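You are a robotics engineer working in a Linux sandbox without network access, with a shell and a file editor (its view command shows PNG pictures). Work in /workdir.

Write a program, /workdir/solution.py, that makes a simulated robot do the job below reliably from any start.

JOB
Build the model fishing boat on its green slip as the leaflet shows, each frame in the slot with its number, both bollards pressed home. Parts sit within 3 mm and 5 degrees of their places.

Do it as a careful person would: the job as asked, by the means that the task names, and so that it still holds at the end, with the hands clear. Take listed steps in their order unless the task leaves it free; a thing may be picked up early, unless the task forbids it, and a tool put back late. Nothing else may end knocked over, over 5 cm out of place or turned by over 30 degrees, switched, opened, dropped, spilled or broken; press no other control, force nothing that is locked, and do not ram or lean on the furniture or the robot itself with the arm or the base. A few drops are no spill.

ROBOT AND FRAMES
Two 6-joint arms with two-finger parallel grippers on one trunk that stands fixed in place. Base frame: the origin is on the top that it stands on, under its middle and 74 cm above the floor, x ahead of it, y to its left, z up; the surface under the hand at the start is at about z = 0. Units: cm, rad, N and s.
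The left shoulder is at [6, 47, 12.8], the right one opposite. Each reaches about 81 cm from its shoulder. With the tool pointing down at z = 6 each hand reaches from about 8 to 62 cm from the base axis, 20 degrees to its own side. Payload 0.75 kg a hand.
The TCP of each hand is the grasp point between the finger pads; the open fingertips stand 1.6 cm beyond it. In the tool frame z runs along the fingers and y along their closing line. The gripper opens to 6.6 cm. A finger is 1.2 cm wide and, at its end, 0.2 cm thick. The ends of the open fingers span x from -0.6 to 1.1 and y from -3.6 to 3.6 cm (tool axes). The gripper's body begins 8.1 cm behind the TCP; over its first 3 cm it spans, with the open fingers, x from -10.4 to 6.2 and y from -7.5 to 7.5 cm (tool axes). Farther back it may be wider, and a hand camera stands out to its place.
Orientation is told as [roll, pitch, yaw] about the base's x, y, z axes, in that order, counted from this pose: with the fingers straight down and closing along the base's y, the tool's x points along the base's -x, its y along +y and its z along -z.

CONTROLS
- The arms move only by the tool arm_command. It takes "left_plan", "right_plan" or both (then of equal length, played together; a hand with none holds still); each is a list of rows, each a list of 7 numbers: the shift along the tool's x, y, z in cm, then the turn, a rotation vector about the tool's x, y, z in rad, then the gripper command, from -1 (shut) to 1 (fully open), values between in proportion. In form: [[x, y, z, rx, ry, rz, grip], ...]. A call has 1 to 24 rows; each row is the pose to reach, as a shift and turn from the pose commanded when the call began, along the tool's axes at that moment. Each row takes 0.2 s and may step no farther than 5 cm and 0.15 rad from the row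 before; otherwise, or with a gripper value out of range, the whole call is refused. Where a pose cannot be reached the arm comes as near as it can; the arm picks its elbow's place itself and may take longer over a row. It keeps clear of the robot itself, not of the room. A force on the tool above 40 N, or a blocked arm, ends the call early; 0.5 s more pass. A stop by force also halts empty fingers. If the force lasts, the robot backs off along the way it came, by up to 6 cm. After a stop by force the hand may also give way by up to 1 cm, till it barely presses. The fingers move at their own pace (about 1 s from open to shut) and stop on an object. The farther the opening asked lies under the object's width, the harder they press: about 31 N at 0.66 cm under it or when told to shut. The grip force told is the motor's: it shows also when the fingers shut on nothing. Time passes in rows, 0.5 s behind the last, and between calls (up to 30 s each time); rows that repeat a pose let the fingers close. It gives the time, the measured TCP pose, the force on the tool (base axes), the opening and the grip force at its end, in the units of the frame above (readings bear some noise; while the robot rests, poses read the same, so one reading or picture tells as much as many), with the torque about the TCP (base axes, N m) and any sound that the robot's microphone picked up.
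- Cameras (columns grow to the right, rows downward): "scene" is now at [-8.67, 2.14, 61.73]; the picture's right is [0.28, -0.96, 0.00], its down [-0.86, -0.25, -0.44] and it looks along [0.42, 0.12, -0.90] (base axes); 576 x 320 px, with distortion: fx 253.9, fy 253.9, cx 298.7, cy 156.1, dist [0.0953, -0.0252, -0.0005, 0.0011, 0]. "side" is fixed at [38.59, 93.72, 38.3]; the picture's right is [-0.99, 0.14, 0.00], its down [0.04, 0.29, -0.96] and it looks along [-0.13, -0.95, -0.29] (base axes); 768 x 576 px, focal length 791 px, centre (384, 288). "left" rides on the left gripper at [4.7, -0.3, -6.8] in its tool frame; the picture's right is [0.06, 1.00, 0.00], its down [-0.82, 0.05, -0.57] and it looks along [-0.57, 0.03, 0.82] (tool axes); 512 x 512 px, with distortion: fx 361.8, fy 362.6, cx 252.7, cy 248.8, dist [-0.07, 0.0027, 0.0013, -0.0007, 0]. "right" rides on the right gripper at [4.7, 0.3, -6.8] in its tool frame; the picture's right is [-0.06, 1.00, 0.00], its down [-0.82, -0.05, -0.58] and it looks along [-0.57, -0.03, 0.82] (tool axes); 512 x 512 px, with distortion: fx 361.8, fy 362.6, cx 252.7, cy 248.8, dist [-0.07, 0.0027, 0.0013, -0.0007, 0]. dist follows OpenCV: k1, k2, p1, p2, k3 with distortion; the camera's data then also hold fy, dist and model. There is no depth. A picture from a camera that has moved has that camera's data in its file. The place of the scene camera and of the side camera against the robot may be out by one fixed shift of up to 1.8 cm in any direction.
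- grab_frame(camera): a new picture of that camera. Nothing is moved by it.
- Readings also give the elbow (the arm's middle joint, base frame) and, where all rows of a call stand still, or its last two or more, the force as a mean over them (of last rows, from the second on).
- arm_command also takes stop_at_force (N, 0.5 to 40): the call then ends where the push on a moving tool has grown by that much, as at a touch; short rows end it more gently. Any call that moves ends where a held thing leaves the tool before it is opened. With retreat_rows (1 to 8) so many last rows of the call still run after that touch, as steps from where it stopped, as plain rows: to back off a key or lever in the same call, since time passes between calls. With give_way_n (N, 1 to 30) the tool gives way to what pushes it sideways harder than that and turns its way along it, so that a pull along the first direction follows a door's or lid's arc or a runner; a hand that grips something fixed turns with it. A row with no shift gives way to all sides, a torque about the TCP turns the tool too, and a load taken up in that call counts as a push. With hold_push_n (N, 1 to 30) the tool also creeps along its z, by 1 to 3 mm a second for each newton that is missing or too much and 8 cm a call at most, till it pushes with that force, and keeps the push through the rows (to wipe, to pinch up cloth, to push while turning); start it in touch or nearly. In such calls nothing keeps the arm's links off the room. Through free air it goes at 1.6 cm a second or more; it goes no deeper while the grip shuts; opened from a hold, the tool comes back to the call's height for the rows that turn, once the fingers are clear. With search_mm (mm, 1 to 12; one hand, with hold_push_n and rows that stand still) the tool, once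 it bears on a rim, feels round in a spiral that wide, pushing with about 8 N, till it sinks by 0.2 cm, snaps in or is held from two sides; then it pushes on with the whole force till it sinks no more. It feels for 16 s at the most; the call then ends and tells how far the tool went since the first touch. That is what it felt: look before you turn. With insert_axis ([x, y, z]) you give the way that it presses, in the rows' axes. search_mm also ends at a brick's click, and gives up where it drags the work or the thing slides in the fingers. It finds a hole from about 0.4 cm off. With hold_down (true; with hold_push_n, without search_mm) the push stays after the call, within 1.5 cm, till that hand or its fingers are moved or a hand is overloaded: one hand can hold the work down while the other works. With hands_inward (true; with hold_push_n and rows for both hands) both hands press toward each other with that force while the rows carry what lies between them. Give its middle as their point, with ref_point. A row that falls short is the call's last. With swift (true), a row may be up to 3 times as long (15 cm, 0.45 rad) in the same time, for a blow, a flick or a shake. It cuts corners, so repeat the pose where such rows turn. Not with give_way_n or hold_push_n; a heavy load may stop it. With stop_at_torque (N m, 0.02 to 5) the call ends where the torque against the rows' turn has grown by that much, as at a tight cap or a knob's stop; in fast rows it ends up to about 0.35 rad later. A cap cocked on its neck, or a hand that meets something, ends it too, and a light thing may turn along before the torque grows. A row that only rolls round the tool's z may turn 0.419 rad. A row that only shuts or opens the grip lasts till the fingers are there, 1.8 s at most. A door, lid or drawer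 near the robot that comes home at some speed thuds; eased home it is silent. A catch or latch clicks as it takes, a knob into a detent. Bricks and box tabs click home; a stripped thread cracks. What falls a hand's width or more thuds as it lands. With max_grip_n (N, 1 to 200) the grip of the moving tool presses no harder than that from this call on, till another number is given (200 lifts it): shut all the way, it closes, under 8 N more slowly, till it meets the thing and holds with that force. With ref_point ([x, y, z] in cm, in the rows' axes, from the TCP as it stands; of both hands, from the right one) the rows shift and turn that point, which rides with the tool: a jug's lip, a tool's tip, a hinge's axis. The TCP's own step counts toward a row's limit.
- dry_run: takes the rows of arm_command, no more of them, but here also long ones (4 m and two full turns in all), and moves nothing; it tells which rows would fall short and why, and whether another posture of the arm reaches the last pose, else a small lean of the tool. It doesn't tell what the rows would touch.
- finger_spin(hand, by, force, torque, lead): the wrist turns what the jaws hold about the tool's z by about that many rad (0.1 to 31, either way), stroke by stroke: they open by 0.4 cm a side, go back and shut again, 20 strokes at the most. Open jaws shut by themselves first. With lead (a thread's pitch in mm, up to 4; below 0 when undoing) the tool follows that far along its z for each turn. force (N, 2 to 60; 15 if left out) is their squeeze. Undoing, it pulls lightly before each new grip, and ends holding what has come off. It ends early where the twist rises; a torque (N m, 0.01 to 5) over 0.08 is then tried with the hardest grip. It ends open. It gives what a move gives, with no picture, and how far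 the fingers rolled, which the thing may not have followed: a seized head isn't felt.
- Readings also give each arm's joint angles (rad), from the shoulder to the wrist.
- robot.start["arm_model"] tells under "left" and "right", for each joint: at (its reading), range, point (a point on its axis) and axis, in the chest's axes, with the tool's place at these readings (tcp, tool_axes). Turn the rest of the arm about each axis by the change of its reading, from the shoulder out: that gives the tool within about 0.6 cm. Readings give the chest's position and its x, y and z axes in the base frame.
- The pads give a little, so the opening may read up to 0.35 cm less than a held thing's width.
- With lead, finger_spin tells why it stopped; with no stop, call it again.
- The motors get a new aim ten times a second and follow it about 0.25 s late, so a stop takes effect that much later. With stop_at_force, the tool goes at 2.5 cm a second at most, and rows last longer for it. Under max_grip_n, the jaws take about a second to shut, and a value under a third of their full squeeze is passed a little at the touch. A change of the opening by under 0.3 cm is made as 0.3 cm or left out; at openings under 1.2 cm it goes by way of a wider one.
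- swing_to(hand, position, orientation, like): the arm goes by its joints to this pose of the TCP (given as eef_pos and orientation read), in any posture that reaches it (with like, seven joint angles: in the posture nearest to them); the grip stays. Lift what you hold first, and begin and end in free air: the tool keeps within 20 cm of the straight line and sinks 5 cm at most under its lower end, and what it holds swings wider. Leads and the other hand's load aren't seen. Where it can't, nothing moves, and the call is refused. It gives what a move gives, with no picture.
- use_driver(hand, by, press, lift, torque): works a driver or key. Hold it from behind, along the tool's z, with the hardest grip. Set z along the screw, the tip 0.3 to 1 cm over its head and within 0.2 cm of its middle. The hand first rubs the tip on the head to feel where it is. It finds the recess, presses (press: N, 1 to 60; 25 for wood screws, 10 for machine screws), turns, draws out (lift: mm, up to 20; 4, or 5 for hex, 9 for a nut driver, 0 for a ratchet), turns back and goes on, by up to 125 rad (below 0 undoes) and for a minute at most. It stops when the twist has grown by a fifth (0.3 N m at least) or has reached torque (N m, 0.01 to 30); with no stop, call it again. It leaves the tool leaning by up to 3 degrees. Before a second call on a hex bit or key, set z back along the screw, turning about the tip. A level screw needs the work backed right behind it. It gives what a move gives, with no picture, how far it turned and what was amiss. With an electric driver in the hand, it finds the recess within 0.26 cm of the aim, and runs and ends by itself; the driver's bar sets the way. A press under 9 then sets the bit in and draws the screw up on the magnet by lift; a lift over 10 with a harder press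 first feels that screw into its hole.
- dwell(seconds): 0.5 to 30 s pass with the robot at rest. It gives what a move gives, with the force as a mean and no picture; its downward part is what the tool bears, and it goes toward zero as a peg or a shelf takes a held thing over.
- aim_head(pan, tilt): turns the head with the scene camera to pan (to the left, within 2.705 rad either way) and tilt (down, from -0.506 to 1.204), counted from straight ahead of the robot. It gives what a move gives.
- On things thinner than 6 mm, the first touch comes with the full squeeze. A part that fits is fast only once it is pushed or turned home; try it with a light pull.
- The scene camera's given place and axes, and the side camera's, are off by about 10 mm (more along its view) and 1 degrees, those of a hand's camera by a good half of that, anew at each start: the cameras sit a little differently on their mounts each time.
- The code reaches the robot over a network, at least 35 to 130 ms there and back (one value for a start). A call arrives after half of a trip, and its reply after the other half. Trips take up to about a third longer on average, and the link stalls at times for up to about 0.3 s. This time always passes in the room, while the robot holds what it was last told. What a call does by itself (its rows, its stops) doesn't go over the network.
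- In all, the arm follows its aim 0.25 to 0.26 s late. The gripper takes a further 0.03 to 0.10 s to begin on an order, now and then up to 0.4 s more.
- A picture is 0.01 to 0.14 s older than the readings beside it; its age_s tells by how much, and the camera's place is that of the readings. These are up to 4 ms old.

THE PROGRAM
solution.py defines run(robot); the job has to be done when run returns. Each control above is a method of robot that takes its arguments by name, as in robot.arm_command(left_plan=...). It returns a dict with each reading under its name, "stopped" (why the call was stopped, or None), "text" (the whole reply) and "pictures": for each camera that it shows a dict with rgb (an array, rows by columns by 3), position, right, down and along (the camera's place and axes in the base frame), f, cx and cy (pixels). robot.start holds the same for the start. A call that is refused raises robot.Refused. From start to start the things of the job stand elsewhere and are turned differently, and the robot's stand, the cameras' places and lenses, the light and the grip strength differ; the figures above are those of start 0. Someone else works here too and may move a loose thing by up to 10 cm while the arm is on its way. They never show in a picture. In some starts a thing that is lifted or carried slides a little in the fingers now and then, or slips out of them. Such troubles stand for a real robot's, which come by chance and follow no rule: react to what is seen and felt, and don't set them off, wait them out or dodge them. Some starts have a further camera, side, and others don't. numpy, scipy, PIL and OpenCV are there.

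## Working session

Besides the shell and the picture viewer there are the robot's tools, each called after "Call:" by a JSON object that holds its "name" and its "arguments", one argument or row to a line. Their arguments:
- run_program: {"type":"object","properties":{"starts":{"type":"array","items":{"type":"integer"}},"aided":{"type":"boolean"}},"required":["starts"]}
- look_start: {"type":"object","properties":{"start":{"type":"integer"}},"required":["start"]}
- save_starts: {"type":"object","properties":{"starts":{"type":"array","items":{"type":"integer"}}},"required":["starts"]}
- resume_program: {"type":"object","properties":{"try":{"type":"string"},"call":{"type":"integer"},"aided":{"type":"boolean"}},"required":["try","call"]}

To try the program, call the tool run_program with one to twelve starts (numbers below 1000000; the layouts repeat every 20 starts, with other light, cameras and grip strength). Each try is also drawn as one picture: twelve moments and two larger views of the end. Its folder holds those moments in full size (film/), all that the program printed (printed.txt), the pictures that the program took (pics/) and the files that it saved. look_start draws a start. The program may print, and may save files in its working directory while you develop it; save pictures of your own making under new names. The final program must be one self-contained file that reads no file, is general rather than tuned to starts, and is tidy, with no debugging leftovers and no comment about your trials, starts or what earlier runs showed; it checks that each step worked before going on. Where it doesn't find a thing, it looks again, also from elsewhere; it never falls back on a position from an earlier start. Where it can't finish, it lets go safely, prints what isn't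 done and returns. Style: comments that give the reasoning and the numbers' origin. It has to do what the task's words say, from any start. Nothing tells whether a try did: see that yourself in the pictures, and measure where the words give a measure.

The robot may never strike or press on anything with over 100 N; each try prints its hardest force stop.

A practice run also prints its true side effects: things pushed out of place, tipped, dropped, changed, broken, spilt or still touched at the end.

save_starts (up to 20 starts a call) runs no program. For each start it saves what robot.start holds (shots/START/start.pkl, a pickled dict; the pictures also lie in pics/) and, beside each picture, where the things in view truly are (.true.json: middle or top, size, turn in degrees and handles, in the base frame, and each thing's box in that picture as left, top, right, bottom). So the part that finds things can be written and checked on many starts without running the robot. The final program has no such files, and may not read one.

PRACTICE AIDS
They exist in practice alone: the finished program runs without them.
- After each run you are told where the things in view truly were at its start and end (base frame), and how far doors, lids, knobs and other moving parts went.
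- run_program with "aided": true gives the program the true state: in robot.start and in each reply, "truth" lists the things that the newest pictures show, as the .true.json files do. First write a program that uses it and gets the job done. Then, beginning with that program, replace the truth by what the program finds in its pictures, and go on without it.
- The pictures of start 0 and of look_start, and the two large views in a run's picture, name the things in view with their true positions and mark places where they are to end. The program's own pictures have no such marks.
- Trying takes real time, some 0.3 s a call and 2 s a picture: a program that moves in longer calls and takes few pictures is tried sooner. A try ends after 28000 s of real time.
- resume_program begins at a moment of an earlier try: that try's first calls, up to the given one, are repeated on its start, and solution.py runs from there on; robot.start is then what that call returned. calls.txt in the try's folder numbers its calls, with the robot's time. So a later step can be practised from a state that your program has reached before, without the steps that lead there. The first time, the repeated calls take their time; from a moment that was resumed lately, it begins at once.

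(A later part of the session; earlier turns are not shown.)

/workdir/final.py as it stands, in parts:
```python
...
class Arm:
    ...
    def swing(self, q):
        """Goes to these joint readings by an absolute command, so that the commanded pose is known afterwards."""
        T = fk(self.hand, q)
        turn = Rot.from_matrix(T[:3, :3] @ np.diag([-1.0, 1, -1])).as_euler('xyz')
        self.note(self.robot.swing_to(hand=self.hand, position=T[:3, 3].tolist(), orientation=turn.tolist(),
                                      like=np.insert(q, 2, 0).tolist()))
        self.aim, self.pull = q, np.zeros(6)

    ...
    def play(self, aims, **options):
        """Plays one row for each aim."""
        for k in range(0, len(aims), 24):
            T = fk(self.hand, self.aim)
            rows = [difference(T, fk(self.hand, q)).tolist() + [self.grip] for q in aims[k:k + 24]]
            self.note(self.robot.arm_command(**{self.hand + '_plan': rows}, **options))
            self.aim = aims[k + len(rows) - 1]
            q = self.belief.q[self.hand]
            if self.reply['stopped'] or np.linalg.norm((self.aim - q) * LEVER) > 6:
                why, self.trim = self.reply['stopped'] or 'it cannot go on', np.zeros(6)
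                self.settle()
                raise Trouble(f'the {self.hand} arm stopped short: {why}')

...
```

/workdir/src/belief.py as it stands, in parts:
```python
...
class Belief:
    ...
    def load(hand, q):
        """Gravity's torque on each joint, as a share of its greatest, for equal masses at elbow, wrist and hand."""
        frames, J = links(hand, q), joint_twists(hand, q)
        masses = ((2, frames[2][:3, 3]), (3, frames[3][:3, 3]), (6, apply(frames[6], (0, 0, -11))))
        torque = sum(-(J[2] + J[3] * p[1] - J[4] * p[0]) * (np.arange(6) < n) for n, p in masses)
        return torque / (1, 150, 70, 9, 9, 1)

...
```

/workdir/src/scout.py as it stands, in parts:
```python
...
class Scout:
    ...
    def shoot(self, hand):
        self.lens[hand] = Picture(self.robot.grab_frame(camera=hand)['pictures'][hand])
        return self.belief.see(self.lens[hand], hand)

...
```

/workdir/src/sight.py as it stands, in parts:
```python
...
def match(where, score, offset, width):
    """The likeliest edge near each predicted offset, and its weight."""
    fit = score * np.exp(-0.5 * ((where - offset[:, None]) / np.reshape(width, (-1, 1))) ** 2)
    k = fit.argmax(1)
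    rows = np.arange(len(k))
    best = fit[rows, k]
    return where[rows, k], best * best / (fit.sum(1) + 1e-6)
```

View /workdir/v/a.png

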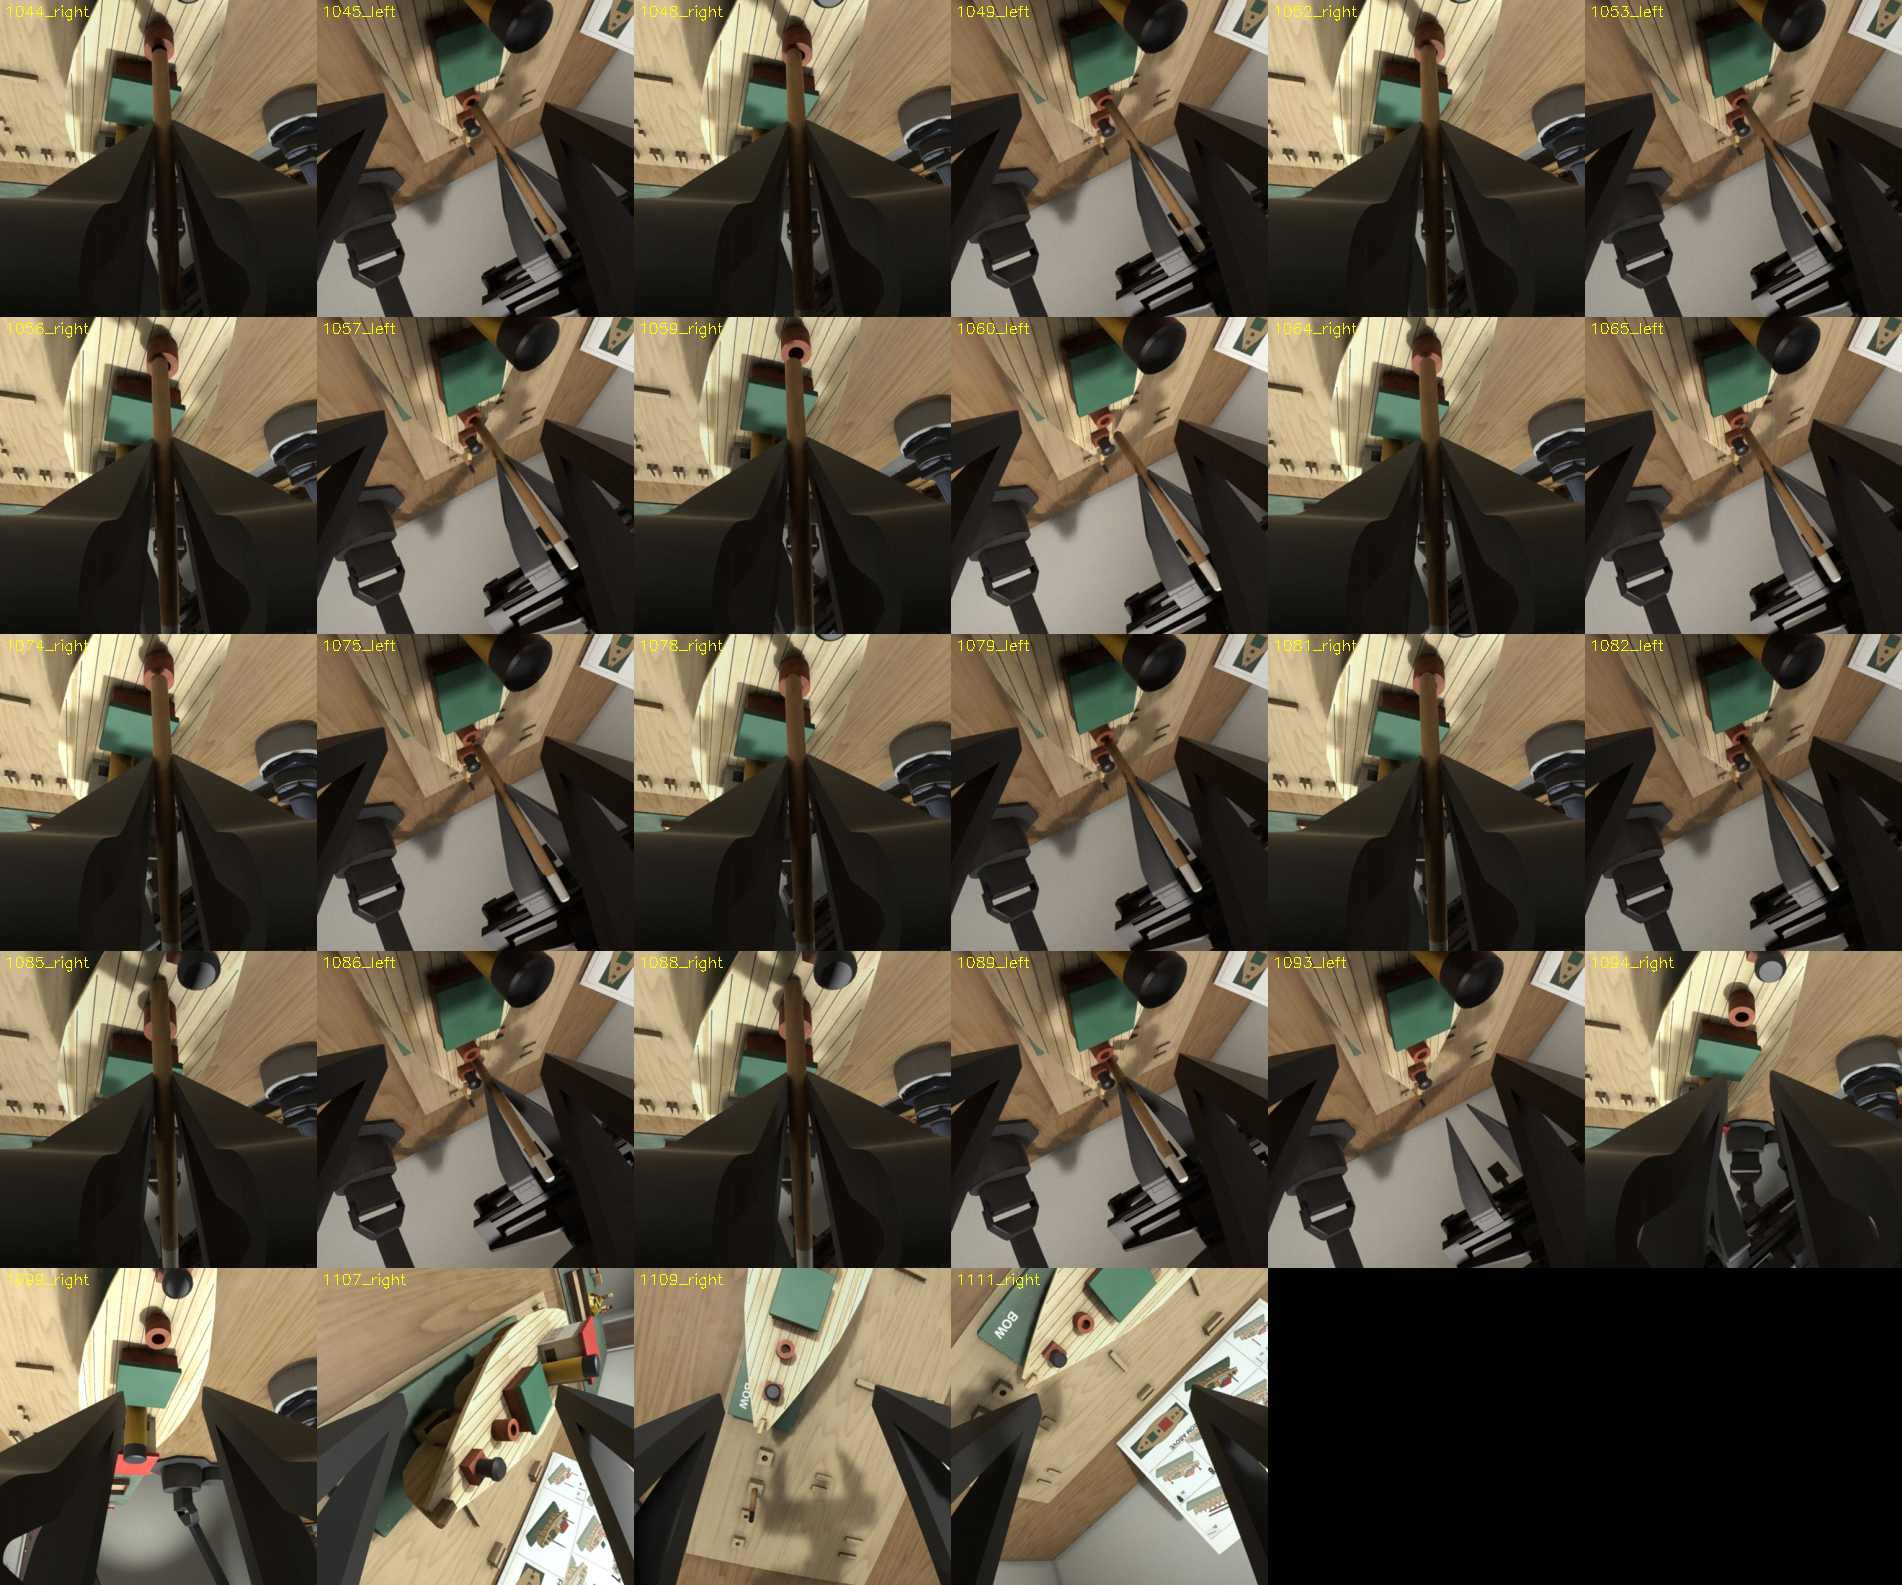

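```bash
cd /workdir && grep -n -B5 dwell runs/039_start147/calls.txt | awk '{printf "%s ", $0} /dwell/{print ""}' | sed 's/arm_command/A/g; s/grab_frame/G/g; s/swing_to/S/g' | cut -c1-200; ls runs/039_start147/film; python - <<'E'
import glob,json,re,os,numpy as np
fs=sorted((int(re.match(r'\d+',os.path.basename(f)).group()),f) for f in glob.glob('/workdir/runs/039_start147/pics/*.json'))
for n,f in fs:
    if 1107<=n<=1420:
        d=json.load(open(f)); print(n,f.split('_')[-1][0],np.round(d['position']).astype(int).tolist(),end=' | ')
E
```

```text
1034-1034 1813.1 s A 1035-1035 1813.8 s A 1036-1036 1815.0 s A 1037-1037 1816.4 s A 1038-1038 1816.5 s G 1039:1039 1821.4 s dwell 
-- 1106-1106 2014.7 s G 1107-1107 2016.4 s A 1108-1108 2018.4 s A 1109-1109 2020.1 s A 1110-1110 2020.8 s S 1111:1111 2022.9 s dwell 
-- 1126-1126 2053.7 s G 1127-1127 2055.2 s A 1128-1128 2056.9 s A 1129-1129 2058.1 s A 1130-1130 2058.8 s S 1131:1131 2060.9 s dwell 
-- 1145-1145 2096.6 s A 1146-1146 2096.7 s G 1147-1147 2098.5 s A 1148-1148 2100.2 s A 1149-1149 2101.0 s S 1150:1150 2103.0 s dwell 
-- 1164-1164 2140.2 s A 1165-1165 2140.3 s G 1166-1166 2142.0 s A 1167-1167 2143.6 s A 1168-1168 2144.4 s S 1169:1169 2146.4 s dwell 
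-- 1183-1183 2177.6 s A 1184-1184 2177.7 s G 1185-1185 2179.6 s A 1186-1186 2181.1 s A 1187-1187 2181.8 s S 1188:1188 2183.9 s dwell 
-- 1202-1202 2216.1 s A 1203-1203 2216.1 s G 1204-1204 2217.8 s A 1205-1205 2219.6 s A 1206-1206 2220.3 s S 1207:1207 2222.3 s dwell 
-- 1221-1221 2250.9 s A 1222-1222 2251.0 s G 1223-1223 2252.9 s A 1224-1224 2254.6 s A 1225-1225 2255.3 s S 1226:1226 2257.4 s dwell 
-- 1374-1374 2622.5 s A 1375-1375 2622.5 s G 1376-1376 2628.6 s A 1377-1377 2633.8 s A 1378-1378 2633.8 s G 1379:1379 2636.4 s dwell 
-- 1451-1451 2826.6 s G 1452-1452 2831.4 s A 1453-1453 2831.4 s G 1454-1454 2835.0 s A 1455-1455 2835.0 s G 1456:1456 2837.7 s dwell 
-- 1533-1533 3064.9 s G 1534-1534 3070.4 s A 1535-1535 3070.4 s G 1536-1536 3075.6 s A 1537-1537 3075.7 s G 1538:1538 3079.0 s dwell 
-- 1607-1607 3268.3 s A 1608-1608 3272.8 s A 1609-1609 3272.8 s G 1610-1610 3279.0 s A 1611-1611 3279.0 s G 1612:1612 3281.8 s dwell 
-- 1684-1684 3476.7 s G 1685-1685 3480.6 s A 1686-1686 3480.7 s G 1687-1687 3485.8 s A 1688-1688 3485.8 s G 1689:1689 3489.1 s dwell 
-- 1765-1765 3708.2 s A 1766-1766 3708.3 s G 1767-1767 3714.6 s A 1768-1768 3715.7 s A 1769-1769 3715.8 s G 1770:1770 3718.8 s dwell 
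-- 1839-1839 3902.2 s A 1840-1840 3902.2 s G 1841-1841 3908.7 s A 1842-1842 3909.7 s A 1843-1843 3909.7 s G 1844:1844 3912.9 s dwell 
-- 1917-1917 4122.2 s A 1918-1918 4124.7 s A 1919-1919 4124.8 s G 1920-1920 4129.2 s A 1921-1921 4129.3 s G 1922:1922 4132.4 s dwell 
00_0s.png
01_102s.png
02_222s.png
03_437s.png
04_824s.png
05_1136s.png
06_1404s.png
07_1923s.png
08_2629s.png
09_3242s.png
10_3788s.png
11_4333s.png
1107 r [20, -25, 20] | 1109 r [28, -17, 32] | 1111 r [20, -16, 32] | 1113 r [22, -4, 34] | 1116 l [20, 24, 16] | 1118 r [11, -19, 16] | 1121 l [18, 24, 14] | 1123 r [24, -19, 35] | 1125 r [32, -18, 34] | 1127 r [35, -13, 35] | 1130 r [38, -15, 31] | 1132 r [24, -14, 36] | 1135 r [10, -27, 13] | 1137 r [12, -26, 15] | 1139 r [14, -30, 16] | 1141 r [27, -19, 34] | 1143 r [34, -12, 35] | 1145 l [44, 37, 33] | 1147 r [44, -56, 35] | 1151 r [50, -10, 33] | 1153 r [27, 14, 30] | 1157 r [52, -4, 32] | 1159 l [34, 45, 33] | 1161 l [34, 43, 16] | 1163 l [26, 32, 15] | 1167 l [29, 39, 12] | 1169 l [28, 39, 11] | 1181 r [23, -27, 21] | 1184 l [26, 40, 22] | 1188 l [26, 40, 12] | 1190 l [25, 39, 10] | 1201 r [32, -31, 21] | 1204 l [36, 39, 16] | 1208 l [26, 39, 12] | 1210 l [25, 39, 11] | 1220 r [28, -28, 22] | 1223 l [35, 44, 15] | 1228 l [26, 39, 12] | 1230 l [25, 39, 10] | 1240 r [21, -27, 25] | 1243 l [26, 41, 25] | 1247 l [23, 39, 11] | 1249 l [23, 39, 10] | 1259 r [21, -28, 22] | 1262 l [34, 51, 12] | 1266 l [26, 39, 12] | 1268 l [25, 39, 10] | 1278 r [17, -25, 24] | 1281 l [24, 44, 22] | 1286 l [23, 39, 11] | 1288 l [23, 39, 10] | 1298 r [18, -24, 29] | 1302 l [42, 44, 10] | 1307 l [25, 39, 12] | 1309 l [25, 39, 10] | 1316 r [29, -26, 16] | 1318 r [29, -26, 14] | 1324 r [29, -27, 16] | 1327 r [25, 0, 29] | 1331 l [27, 20, 22] | 1333 l [38, 19, 21] | 1341 r [24, 0, 24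] | 1342 l [38, 19, 21] | 1346 r [24, 0, 24] | 1347 l [38, 19, 21] | 1349 r [25, 0, 22] | 1350 l [38, 19, 21] | 1354 l [38, 19, 21] | 1355 r [24, 0, 25] | 1360 r [20, -10, 31] | 1362 r [19, -2, 30] | 1365 l [26, 18, 32] | 1367 l [20, 18, 33] | 1369 l [18, 7, 25] | 1371 l [17, 1, 28] | 1373 l [27, -3, 36] | 1376 r [26, -15, 31] | 1379 l [15, 14, 34] | 1381 l [31, 7, 36] | 1383 l [26, 1, 37] | 1385 l [37, 5, 30] | 1387 r [31, -11, 36] | 1390 l [26, 8, 36] | 1392 l [57, 28, 34] | 1396 l [42, 6, 35] | 1399 r [27, -42, 34] | 1401 r [50, -33, 35] | 1403 l [35, 36, 32] | 1405 r [55, -44, 35] | 1407 r [31, -9, 32] | 1409 r [14, -50, 32] | 1411 l [24, 41, 32] | 1413 l [33, 37, 36] | 1415 r [28, -39, 34] | 1418 l [49, 7, 32] | 1420 r [27, -15, 35] | 
```

```bash
cd /workdir && cp -r src src_039 && wc -l src/*.py && cat src/job.py
```

```text
   174 src/arm.py
   356 src/belief.py
    78 src/dev.py
   198 src/find.py
   122 src/grasp.py
   620 src/job.py
   148 src/kin.py
   173 src/kit.py
   158 src/mesh.py
   149 src/room.py
   295 src/scout.py
   237 src/sight.py
  2708 total
from contextlib import suppress
from scout import *

# ---- The job ----

# From a part's middle to the farthest place where it meets its seat.
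REACH = dict(keel=(0, 8.8, 0), frame=(0.5, 0, 0), stringer=(0, 8.8, 0), deck=(0, 16, 0), wheelhouse=(2, 2.6, 0),
             hatch=(1.6, 1.8, 0), roof=(2, 2.6, 0), funnel=(0, 0, 0), bollard=(0, 0, 0), mast=(0, 0, 0))
ON_TOP = ('hatch', 'funnel', 'roof', 'bollard 1', 'bollard 2', 'tall mast', 'short mast')
SHUT = 0.15                      # fingers that read less than this hold nothing; the thinnest part is 0.5 cm
PASSING, LAYING = 3.0, 9.0       # the costs of passing a part to the other hand, and of laying it down to take it anew


def ends(name):
    return np.outer((1, -1), REACH[kind(name)])


def whence(e):
    import traceback
    return [] if isinstance(e, Trouble) else ['BUG', ''.join(traceback.format_exception(e))]


def fmt(d):
    return '%s mm %s deg' % ((np.array(d[:3]) * 10).round(1), np.degrees(d[3:]).round(1))


class Builder(Scout):
    """Takes the parts and fits them, one hand working and the other watching."""

    def __init__(self, robot):
        super().__init__(robot)
        self.last, self.done, self.whim = {}, [], 0

    @property
    def mishaps(self):
        """What may end a step. A picture in which nothing can be made out may do so by a numerical error."""
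        return Trouble, self.robot.Refused, ArithmeticError, LookupError, ValueError, cv2.error

    def seat(self, name):
        """Where a part belongs, given where the part that carries it lies."""
        mate, place, _ = JOINTS[name]
        return self.belief.pose(mate) @ pose(place)

    def misfit(self, name):
        """How far a part is from its seat: the shift (cm) where it meets it, and its turn (degrees)."""
        offs = inv(self.seat(name)) @ self.belief.pose(name) @ turns(name)
        turn = np.linalg.norm(rotvec(offs), axis=1)
        off = offs[turn.argmin()]
        turn = np.arccos(min(off[2, 2], 1)) if is_round(name) else turn.min()
        shifts = apply(off, ends(name)) - ends(name)
        # A part cannot lie below its seat, so that is mostly an error of sight.
        shifts[:, 2] = np.maximum(shifts[:, 2], 0.4 * shifts[:, 2])
        return np.linalg.norm(shifts, axis=1).max(), np.degrees(turn)

    def seated(self, name):
        """Whether a part is in its seat. The job allows 0.3 cm and 5 degrees, and sight may be 0.1 cm off.

        Nothing holds a stringer lengthwise, so it gets less; a bollard stands 0.13 cm proud till it is pressed."""
        if self.belief.holder.get(name, 'left') in HANDS:
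            return False
        limits = dict(stringer=(0.17, 4), bollard=(0.3, 8)).get(kind(name), (0.2, 4))
        return all(np.less(self.misfit(name), limits))

    def fasten(self, name):
        """From now on a seated part is taken to be at its very place, but for the play of its joint (0.2 mm)."""
        b = self.belief
        mate, place, _ = JOINTS[name]
        now = inv(b.pose(mate)) @ b.pose(name)
        T = pose(place) @ min(turns(name), key=lambda turn: np.linalg.norm(rotvec(inv(turn) @ now)))
        if kind(name) == 'stringer':
            T[1, 3] = now[1, 3]
        b.fasten(name, mate, T, 0.015 if name in ('keel', 'deck', 'wheelhouse') else 0.003, 0.0007)
        b.jog(0.1 if name == 'keel' else 0.02)

    # Choosing hands and grasps

    def rise(self, name):
        """How far a part must go straight up to be clear of its seat."""
        return EZ * (JOINTS[name][2][0] + 1.6)

    def lift(self, name):
        """How far a part must go straight up to be clear of what it lies in; a rack is at most 1.8 cm deep."""
        return EZ * max(3.5, self.rise(name)[2] * (self.misfit(name)[0] < 4))

    def costs(self, hand, name, places, G, widths, rise, least=0.1):
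        """For each of these places of a part and each of these grasps, the cost of taking or leaving it so.

        After a mishap, chance is added, so that the next try differs."""
        tools = (np.array(places)[:, None] @ G).reshape(-1, 4, 4)
        cost = ease(self.belief, self.room(hand, [name], []), tools, np.tile(widths, len(places)), rise, least)
        return cost.reshape(len(places), len(G)) + self.belief.rng.uniform(0, self.whim, len(G))

    def seat_costs(self, hand, name, G, widths):
        """The cost of putting a part in its seat with each grasp, for each way round."""
        return self.costs(hand, name, self.seat(name) @ turns(name), G, widths, self.rise(name))

    def put_costs(self, name):
        """For each hand, the cost of putting a part in its seat with each of its grasps."""
        G, widths, _ = grasps(name)
        # For a round part, the grasps that differ only by a turn about its axis cost the same.
        kinds, back = np.unique(twins(name) if is_round(name) else np.arange(len(G)), return_inverse=True)
        return {hand: self.seat_costs(hand, name, G[kinds], widths[kinds]).min(0)[back] for hand in HANDS}

    def passing(self, name, put, giver, width, least):
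        """The cost of each grasp for a hand that takes a part from the other's grasp and puts it in its seat."""
        G, widths, extra = grasps(name)
        # A bollard has no room for two hands.
        cost = put + extra + (np.inf if kind(name) == 'bollard' else PASSING)
        k = np.isfinite(cost)
        cost[k] += crowding(giver, width, G[k], widths[k], least)
        return cost

    def plan(self, name):
        """The hand and grasp with which a part is best taken from where it lies."""
        G, widths, extra = grasps(name)
        put, place = self.put_costs(name), self.belief.pose(name)
        # A part that is hemmed in is taken with the fingers barely open; if need be, they brush what it lies against.
        for narrower, least in ((0, 0.1), (0.7, 0.1), (0.7, -0.12)):
            take = {hand: self.costs(hand, name, [place], G, widths - narrower, self.lift(name), least)[0] + extra
                    for hand in HANDS}
            if np.isfinite(list(take.values())).any():
                break
        laying = LAYING * (2 - layable(name, np.isfinite(np.minimum(*put.values()))))
        totals = {hand: take[hand] + np.minimum(put[hand], laying) for hand in HANDS}
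        if min(total.min() for total in totals.values()) > 6:
            for hand in HANDS:
                for k in np.argsort(take[hand])[:min(np.isfinite(take[hand]).sum(), 30)]:
                    # The grasp will turn out some millimetres off, so more room is asked for than is needed then.
                    onward = self.passing(name, put[other(hand)], G[k], widths[k], 1.0).min()
                    totals[hand][k] = min(totals[hand][k], take[hand][k] + onward)
        hand = min(totals, key=lambda hand: totals[hand].min())
        k = totals[hand].argmin()
        if not np.isfinite(totals[hand][k]):
            raise Trouble('neither hand can get at it')
        debug('plan', name, hand, totals[hand][k].round(2), 'put', put[hand][k].round(2), apply(G[k], TIP).round(1), G[k][:3, 2].round(2), G[k][:3, 0].round(2))
        return hand, G[k], widths[k]

    # Taking

    def expect(self, hand, name):
        support = self.look(hand)
        if belied(support, name):
            raise Trouble('it is not where it was')
        share, count = support.get('boat', (1, 0))
        if share < 0.25 and count > 150:
            raise Trouble('the boat is not where it was')

    def take(self, hand, name, G, width):
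        b, arm = self.belief, self.arms[hand]
        giver = b.holder[name] if b.holder[name] in HANDS else None
        tools = np.array([b.pose(name) @ G @ pose((0, 0, z)) for z in (-3, -1.5, 0)])
        room, lift = self.room(hand, [name], None if giver else []), self.lift(name)
        # The fingers open as wide as they can without coming nearer to other things than to the part.
        spares = np.array([2.6, 1.9, SPARE, 0.8, 0.5])
        gaps = np.array([min(room.clearance(b.solve(hand, tools), width + spare).min(), spare / 3, 0.4)
                         for spare in spares])
        opening = min(width + spares[np.argmax(gaps > gaps.max() - 0.05)], WIDEST)
        if not giver:
            self.rest(other(hand))
        arm.jaws(opening)
        self.travel(hand, b.solve(hand, tools[0]))
        self.expect(hand, name)
        arm.slide(b.pose(name) @ G @ pose((0, 0, -1.2)))
        self.expect(hand, name)
        arm.correct(b.pose(name) @ G @ pose((0, 0, -1.2)))
        arm.slide(b.pose(name) @ G)
        arm.correct(b.pose(name) @ G)
        debug('at grasp', fmt(difference(b.pose(name) @ G, b.tool(hand))))
        before = b.holder[name]
        b.hand_over(name, hand)
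        arm.shut(25)
        debug('width', b.width[hand], arm.reply[hand + '_finger_force'])
        # The hatch is only 0.4 cm longer than wide, so it may turn out to lie a quarter turn from how it looked.
        if name == 'hatch' and 0.2 < abs(b.width[hand] + 0.1 - width) < 0.6:
            b.value[name] = b.value[name] @ QUARTER
            b.slip(name, 0.2)
        # The pads give, so the opening reads up to 0.35 cm less than the part's width.
        elif not max(width - 0.45, 0.2) < b.width[hand] < width + 0.25:
            b.hand_over(name, before)
            arm.jaws(opening)
            raise Trouble('the fingers did not shut on it')
        # The fingers bring the part to their middle.
        b.loosen(name, (0.05, 0.15, 0.05), (0.03, 0.02, 0.03), b.tool(hand) @ pose(TIP))
        if giver:
            self.arms[giver].jaws(b.width[giver] + SPARE)
            self.arms[giver].slide(b.tool(giver) @ pose((0, 0, -4)), 1.0)
        else:
            arm.slide(pose(lift) @ b.tool(hand), 0.8)
        self.expect(hand, name)
        debug('in hand', fmt(difference(G, inv(b.value[name]))))

    def offer(self, hand, name, G):
        """Holds a part where the other hand can take it by the grasp G, if there is such a place."""
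        b, rng = self.belief, self.belief.rng
        n = 6000
        places = np.tile(np.eye(4), (n, 1, 1))
        places[:, :3, :3] = Rot.random(n, random_state=rng).as_matrix()
        places[:, :3, 3] = rng.uniform((-3, -14, 18), (14, 14, 26), (n, 3))
        tools = {hand: places @ inv(b.value[name]), other(hand): places @ G}
        q = {h: b.solve(h, tools[h]) for h in HANDS}
        back = b.solve(other(hand), tools[other(hand)] @ BACK)
        cost = sum(0.3 / slack(x).clip(1e-3) + 0.15 * (x[:, 3] ** 2 + 0.3 * x[:, 5] ** 2) for x in (*q.values(), back))
        for k in np.argsort(cost)[:20]:
            mine = self.room(hand, partner=[]).clearance(q[hand][k:k + 1], b.width[hand], self.load(hand), 3)
            theirs = self.room(other(hand), [name], [q[hand][k]]).clearance(np.array([q[other(hand)][k], back[k]]), 2.0)
            if cost[k] < 15 and mine.min() > 2.9 and theirs.min() > 0.5:
                self.rest(other(hand))
                self.travel(hand, q[hand][k])
                return True
        return False

    def pass_on(self, hand, name):
        """Passes a part to the other hand, if that can then put it in its seat."""
        b, taker = self.belief, other(hand)
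        G, widths, _ = grasps(name)
        cost = self.passing(name, self.put_costs(name)[taker], inv(b.value[name]), b.width[hand], 0.7)
        for k in np.argsort(cost)[:4]:
            if cost[k] < 12 and self.offer(hand, name, G[k]):
                debug('pass', name, cost[k].round(2))
                self.take(taker, name, G[k], widths[k])
                return True
        return False

    def lay_down(self, hand):
        """Lays a held part on free ground, if possible so that a hand can take it from there to its seat."""
        b, arm, rng, n = self.belief, self.arms[hand], self.belief.rng, 4000
        name = b.held(hand)
        mesh, grip = MESHES[name], inv(b.value[name])
        # The last way to lay it is as it hangs from the fingers, though it may then fall over.
        ways = np.array([rest @ turn for rest in resting(name) for turn in turns(name)]
                        + [grounded(mesh, -grip[:3, 2])])
        from_above = np.flatnonzero((ways @ grip)[:, 2, 2] < -0.6)
        sides = from_above // len(turns(name))
        chance = 1 / np.bincount(sides)[sides]
        way = rng.choice(from_above, n, p=chance / chance.sum())
        places = np.tile(np.eye(4), (n, 1, 1))
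        places[:, :3, :3] = Rot.from_rotvec(rng.uniform(-np.pi, np.pi, (n, 1)) * EZ).as_matrix()
        places[:, :2, 3] = rng.uniform((-14, -30), (20, 30), (n, 2))
        places[:, 2, 3] = floor(places[:, :2, 3])
        places = places @ ways[way]
        points = apply(places, cloud(mesh, max(COARSE, mesh.radius / 6)))
        room = self.room(hand, partner=[])
        free = np.ptp(floor(points[..., :2]), axis=1) == 0
        free &= room.coarse.query(points + 2 * EZ, distance_upper_bound=2)[0].min(1) > 1.9
        free &= room.coarse.query(places[:, :3, 3] + 4 * EZ, distance_upper_bound=4)[0] > 3.5
        places, side = places[free][:400], way[free][:400] // len(turns(name))
        # Where the fingertips would meet the ground first, the part is let go a little above it.
        drops = np.array([0.05, 0.2, 0.4, 0.8])
        costs = np.array([self.costs(hand, name, pose((drop + 0.1) * EZ) @ places, grip[None],
                                     np.array([b.width[hand]]), 3.5 * EZ)[:, 0] + 8 * drop for drop in drops])
        cost = costs.min(0) + 5 * (side == sides.max())
        # The best places for each side that it may lie on are compared by how the part can be taken from there.
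        order = np.argsort(cost)[:np.isfinite(cost).sum()]
        best = np.concatenate([order[side[order] == k][:40] for k in range(sides.max() + 1)])
        if not len(best):
            raise Trouble('there is no place to lay it down')
        G, widths, extra = grasps(name)
        onward = np.full(len(best), LAYING)
        for taker, put in self.put_costs(name).items():
            k = np.isfinite(put)
            if k.any():
                take = self.costs(taker, name, places[best], G[k], widths[k], 3.5 * EZ)
                onward = np.minimum(onward, (take + (put + extra)[k]).min(1))
        k = best[(cost[best] + onward).argmin()]
        place, drop = places[k], drops[costs[:, k].argmin()]
        debug('lay', name, place[:3, 3].round(1), place[2, :3].round(2), (cost[best] + onward).min().round(2), drop)
        self.rest(other(hand))
        self.travel(hand, b.solve(hand, pose(3.5 * EZ) @ place @ grip))
        for height in (1.2, drop):
            self.look(hand)
            arm.slide(pose(height * EZ) @ place @ inv(b.value[name]), 0.5)
        self.release(hand, name, 'board')

    # Putting

    def best_seat(self, hand, name):
        """The turn of its seat in which a held part is best put down, or None if this grasp cannot do it."""
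< truncated lines 292-307 >
... a part, clear of the other arm's way, till its place against its seat is sure."""
        b = self.belief
        self.arms[eye].jaws(WIDEST)
        # Seen from above, a pin that leans looks like one that has sunk.
        where = ((11, 24), (5, 32)) if kind(name) in ('bollard', 'mast') else ((13, 24), (8, 70))
        for _ in range(3):
            # A view that can tell the part's place all by itself is wanted, since the part may slip later on.
            later = b.copy()
            later.loosen(name, 0.05, 0.01)
            point = apply(b.pose(name), (0, 0, -0.8 * (b.holder[name] in HANDS)))
            self.travel(eye, self.viewpoint(eye, point, lambda seen: self.sway(name, seen), later, *where, way))
            self.expect(eye, name)
            debug('  sway %.2f' % (10 * self.sway(name, b)))
            if self.sway(name, b) < 0.05:
                break

    def put(self, hand, name, turn):
        """Lowers a held part into its seat, rim by rim, under the eye of the other hand."""
        b, arm, eye = self.belief, self.arms[hand], other(hand)
        mate, _, rims = JOINTS[name]
        long, pin = max(REACH[kind(name)]) > 5, kind(name) in ('bollard', 'mast')
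        near = 0.07 if long else 0.04 if pin else 0.05

        def place(height):
            return self.seat(name) @ turn @ pose((0, 0, height))

        def tool(height):
            return place(height) @ inv(b.value[name])

        def off(T):
            """How far the ends of the part are beside those of the pose T, and how high above them."""
            d = apply(inv(T) @ b.pose(name), ends(name)) - ends(name)
            debug('      off', (d * 10).round(1).tolist(), arm.reply[hand + '_contact_force'], 'grip', fmt(difference(inv(grip), inv(b.value[name]))))
            return np.linalg.norm(d[:, :2], axis=1).max(), d[:, 2].max()

        def look(*cameras):
            for camera in cameras:
                self.expect(camera, name)

        def level():
            """How high the part is after a touch, which may have moved it in the fingers and the boat too."""
            b.loosen(name, 0.03, 0.01, b.tool(hand) @ pose(TIP))
            b.jog(0.03)
            look(*(hand, eye) if pin else (eye,))
            aside, height = off(place(0))
            # A part that has sunk beside its seat counts as held up.
            return height if aside < 0.6 else max(height, rims[0])

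        def sink(height):
            """Lowers the part to this height, or presses with about 1 N for each missing mm; tells where it has got."""
            depth = apply(inv(place(height)), b.pose(name)[:3, 3])[2]
            debug('      sink', round(depth, 2))
            if depth > (0.7 if long else 1.1):
                arm.slide(tool(height), 0.3, False)
            else:
                arm.lower(b.pose(name)[:3, 3], max(depth, 0.1))
            return level()

        def hover(rim, aside):
            """The pose from which the shoulder alone takes the part squarely over the rim."""
            goal = aside @ place(rim - 0.1)
            return arm.arc(goal[:3, 3], 0.45) @ goal

        def enter(rim, aside):
            arm.slide(hover(rim, aside) @ inv(b.value[name]), 0.3)
            for _ in range(3):
                arm.align(apply(b.value[name], ends(name)), apply(hover(rim, aside), ends(name)), near)
                look(hand, eye)
                if off(hover(rim, aside))[0] < 1.5 * near:
                    break
            arm.take_up(b.pose(name)[:3, 3])
            height = sink(rim - 0.45)
            # The lead-ins are 0.2 cm deep. A part that has got into them is worth a little more force.
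            if rim - 0.3 < height < rim - 0.1:
                height = sink(rim - 0.6)
            return height

        way = b.solve(hand, np.array([tool(rims[0] + 4.5), tool(rims[0] + 1.6), tool(0), tool(0) @ BACK]))
        way = way[int(slack(way[0]) < 0.1 or np.abs(way[0] - way[1]).max() > 0.5):]
        self.make_way(eye, name, way)
        self.travel(hand, way[0])
        self.expect(hand, name)
        grip = b.value[name]
        arm.slide(tool(rims[0] + 1.6))
        self.watch(eye, name, way[-3:])
        height = np.inf
        for rim in rims:
            # If it is held up where it should fit, it is tried 0.7 mm to each side.
            for aside in (np.zeros(3), np.zeros(3), EX, EY, -EX, -EY):
                if height > rim - 0.3:
                    height = enter(rim, pose(0.07 * aside))
                # Feeling round takes 8 N: the long deck would turn in the fingers, a bollard slide off its small pad.
                if height > rim - 0.3 and kind(name) not in ('deck', 'bollard'):
                    arm.feel()
                    b.jog(0.1)
                    height = level()
                if height <= rim - 0.3:
                    break
                arm.slide(pose(1.4 * EZ) @ b.tool(hand), 0.3, False)
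                look(hand, eye)
                if np.linalg.norm(rotvec(inv(grip) @ b.value[name])[:2 if is_round(name) else 3]) > 0.12:
                    raise Trouble('it has turned in the fingers')
            else:
                raise Trouble('it does not go in')
        for depth in (0.1,) if kind(name) == 'bollard' else (0.3, 0.7):
            height = sink(-depth)
            if height < 0.25:
                break
        # Lifting a part that is deep in its seat might lift the boat too. Once let go, it drops the rest of the way.
        if height > max(0.25, rims[-1] - 0.6):
            raise Trouble('it does not go down')
        self.release(hand, name, mate)
        self.look(eye)
        self.look(hand)
        debug('seated', name, fmt(difference(self.seat(name) @ turn, b.pose(name))), b.doubt(name, mate).round(3))

    def release(self, hand, name, holder):
        b, arm = self.belief, self.arms[hand]
        # The arm first stops pushing, or it would spring forward as the fingers open.
        arm.slide(b.tool(hand), learn=False)
        b.hand_over(name, holder)
        arm.jaws(min(b.width[hand] + SPARE, WIDEST))
        b.loosen(name, 0.05, 0.015)
        arm.slide(b.tool(hand) @ BACK, 1.0)

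    def press(self, name):
        """Presses a bollard home with the shut fingertips; the other hand guides them, and sees whether it has sunk."""
        b = self.belief
        head = MESHES[name].V[:, 2].max() * EZ
        G = np.array([pose(head - R @ TIP, R) for R in (axes(-EZ, rot(EZ * angle) @ EY) for angle in AROUND)])
        costs = np.array([self.costs(hand, name, [self.seat(name)], G, np.zeros(len(G)), 3 * EZ)[0] for hand in HANDS])
        if not np.isfinite(costs.min()):
            raise Trouble('neither hand can press it')
        which, k = np.unravel_index(costs.argmin(), costs.shape)
        hand, eye, arm = HANDS[which], HANDS[1 - which], self.arms[HANDS[which]]

        def tool(height):
            return self.seat(name) @ pose(height * EZ) @ G[k]

        way = b.solve(hand, np.array([tool(3), tool(0)]))
        self.make_way(eye, name, way)
        arm.jaws(0)
        self.travel(hand, way[0])
        self.expect(hand, name)
        self.watch(eye, name, way)
        arm.slide(tool(0.6), 0.3)
        for _ in range(2):
            self.look(eye)
            arm.align(TIP[None], apply(self.seat(name), [head + 0.5 * EZ]), 0.07)
        top = apply(b.pose(name), head)
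        arm.lower(top, apply(b.tool(hand), TIP)[2] - top[2])
        # A push fit takes up to 25 N, friction hides some more, and the arm stops at 40 N.
        for _ in range(10):
            arm.push(top, 4)
            force = arm.reply[hand + '_contact_force']
            debug('      press', force, 'tip', ((apply(b.tool(hand), TIP) - top) * 10).round(1))
            if np.linalg.norm(apply(b.tool(hand), TIP) - top) > 1.0:
                raise Trouble('the fingertips have slid off it')
            if force[2] > 29 or np.linalg.norm(force) > 33:
                break
        arm.slide(tool(3), 0.5, False)
        b.loosen(name, (0.01, 0.01, 0.08), 0.01)
        b.jog(0.1)
        for camera in (eye, hand, eye):
            self.expect(camera, name)
        debug('      pressed', fmt(difference(self.seat(name), b.pose(name))))
        if apply(inv(self.seat(name)) @ b.pose(name), head / 2)[2] - head[2] / 2 > 0.08:
            raise Trouble('it does not go home')

    def fit(self, name):
        """Brings a part to its seat from wherever it is, in as many grasps as that takes."""
        b = self.belief
        for _ in range(8):
            if name not in b.holder:
                raise Trouble('it is nowhere to be seen')
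            if self.seated(name):
                if kind(name) == 'bollard':
                    self.press(name)
                return self.fasten(name)
            hand = b.holder[name] if b.holder[name] in HANDS else None
            turn = hand and self.best_seat(hand, name)
            if turn is not None:
                self.put(hand, name, turn)
            elif not hand:
                taker, G, width = self.plan(name)
                self.take(taker, name, G, width)
            elif not self.pass_on(hand, name):
                self.lay_down(hand)
                self.check(name)
        raise Trouble('no grasp leads to its place')

    # When things go wrong

    def back_off(self, hand):
        """Takes a hand out of a tight place: an empty one the way that it came in, a loaded one straight up."""
        b, arm = self.belief, self.arms[hand]
        name = b.held(hand)
        if not name and arm.grip == -1 and b.width[hand] > SHUT:
            arm.jaws(min(b.width[hand] + SPARE, WIDEST))
        if self.room(hand).clearance(b.angles(hand)[None], b.width[hand], self.load(hand), 1.5)[0] < 1.4:
            tool = b.tool(hand)
            for T in [pose(self.lift(name)) @ tool] if name else [tool @ BACK, pose(3 * EZ) @ tool]:
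                with suppress(Trouble):
                    return arm.slide(T, 0.6, False)

    def withdraw(self):
        """Brings both arms to rest, the empty ones first, and makes sure of what they were last told."""
        b = self.belief
        hands = sorted(HANDS, key=lambda hand: bool(b.held(hand)))
        for hand in hands:
            self.back_off(hand)
        for hand in hands + hands:
            with suppress(Trouble):
                self.rest(hand)
        for hand in hands:
            self.rest(hand)
            self.arms[hand].swing(REST)

    def check_grip(self, hand, name):
        """Finds out how a part lies in the fingers. If the hand's camera cannot tell, the part is laid down."""
        b = self.belief
        for scale in (0.3, 1.0, 2.0):
            before = b.copy()
            b.slip(name, scale)
            support = self.look(hand)
            pinch = np.linalg.norm(apply(b.value[name], cloud(MESHES[name], FINE)) - TIP, axis=1).min()
            if not belied(support, name) and pinch < b.width[hand] / 2 + 0.5:
                return
            b.become(before)
        self.lay_down(hand)
        self.check(name)

    def recover(self, name):
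        """After a step has failed: gets the arms into free air and finds out where the part is."""
        b = self.belief
        self.arms['left'].note(self.robot.dwell(seconds=1.5))
        if name in b.holder:
            self.last[name] = b.middle(name)
            if b.holder[name] in HANDS and b.width[b.holder[name]] < SHUT:
                print(f'The {name} has left the fingers.')
                b.forget(name)
        self.withdraw()
        self.check_boat()
        hand = b.holder.get(name)
        if hand in HANDS:
            self.check_grip(hand, name)
        elif hand:
            self.check(name)
        else:
            self.seek([name], self.last.get(name, BEYOND_BOW), 10)

    def persist(self, name):
        """Fits a part, and tries again after each mishap; tells whether it is in its place."""
        for attempt in range(9):
            self.whim = 0.5 * attempt
            try:
                if attempt:
                    self.recover(name)
                self.fit(name)
                return True
            except self.mishaps as trouble:
                debug(*whence(trouble))
                print(f'{name}: {trouble}')
        return False

    def insist(self, step):
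        """Carries out a step of looking about, starting over from rest if an arm is stopped on its way."""
        for _ in range(4):
            try:
                return step()
            except self.mishaps as trouble:
                debug(*whence(trouble))
                print(f'Looking about: {trouble}')
                with suppress(*self.mishaps):
                    self.withdraw()
        raise Trouble('the hands cannot look about')

    def review(self):
        """Looks the finished boat over, in case a later move has disturbed one of the parts on its deck."""
        b, doubtful = self.belief, set()
        placed = [name for name in ('wheelhouse', *ON_TOP) if name in self.done]
        b.fast -= set(placed)
        for name in placed:
            b.loosen(name, 0.05, 0.015)
        for name in ('bollard 1', 'hatch', 'roof', 'bollard 2'):
            b.jog(0.05)
            support = self.inspect(name if name in placed else 'deck', distances=(20, 30), dips=(20, 60))
            doubtful |= {part for part in placed if belied(support, part)}
        for name in doubtful:
            self.check(name)
        debug('review', doubtful, {name: np.round(self.misfit(name), 2).tolist() for name in placed if name in b.holder})
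        self.done = [name for name in self.done if name not in placed or self.seated(name)]

    def build(self):
        for step in (self.find_board, self.calibrate, self.survey):
            self.insist(step)
        for _ in range(3):
            for name in JOINTS:
                if name not in self.done and self.persist(name):
                    self.done.append(name)
                # Nothing can be built on a part that is missing.
                if name not in self.done and name not in ON_TOP:
                    return
            self.insist(self.review)
            if len(self.done) == len(JOINTS):
                return

    def stand_down(self):
        """Lays down whatever is still held, and takes both hands clear."""
        for hand in HANDS:
            with suppress(*self.mishaps):
                if self.belief.held(hand):
                    self.withdraw()
                    self.lay_down(hand)
        for _ in range(2):
            with suppress(*self.mishaps):
                return self.withdraw()


def run(robot):
    builder = Builder(robot)
    try:
        builder.build()
    except builder.mishaps as trouble:
        print(f'Cannot go on: {trouble}')
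    builder.stand_down()
    left = [name for name in JOINTS if name not in builder.done]
    print('Not done: ' + ', '.join(left) if left else 'The boat is built.')
```

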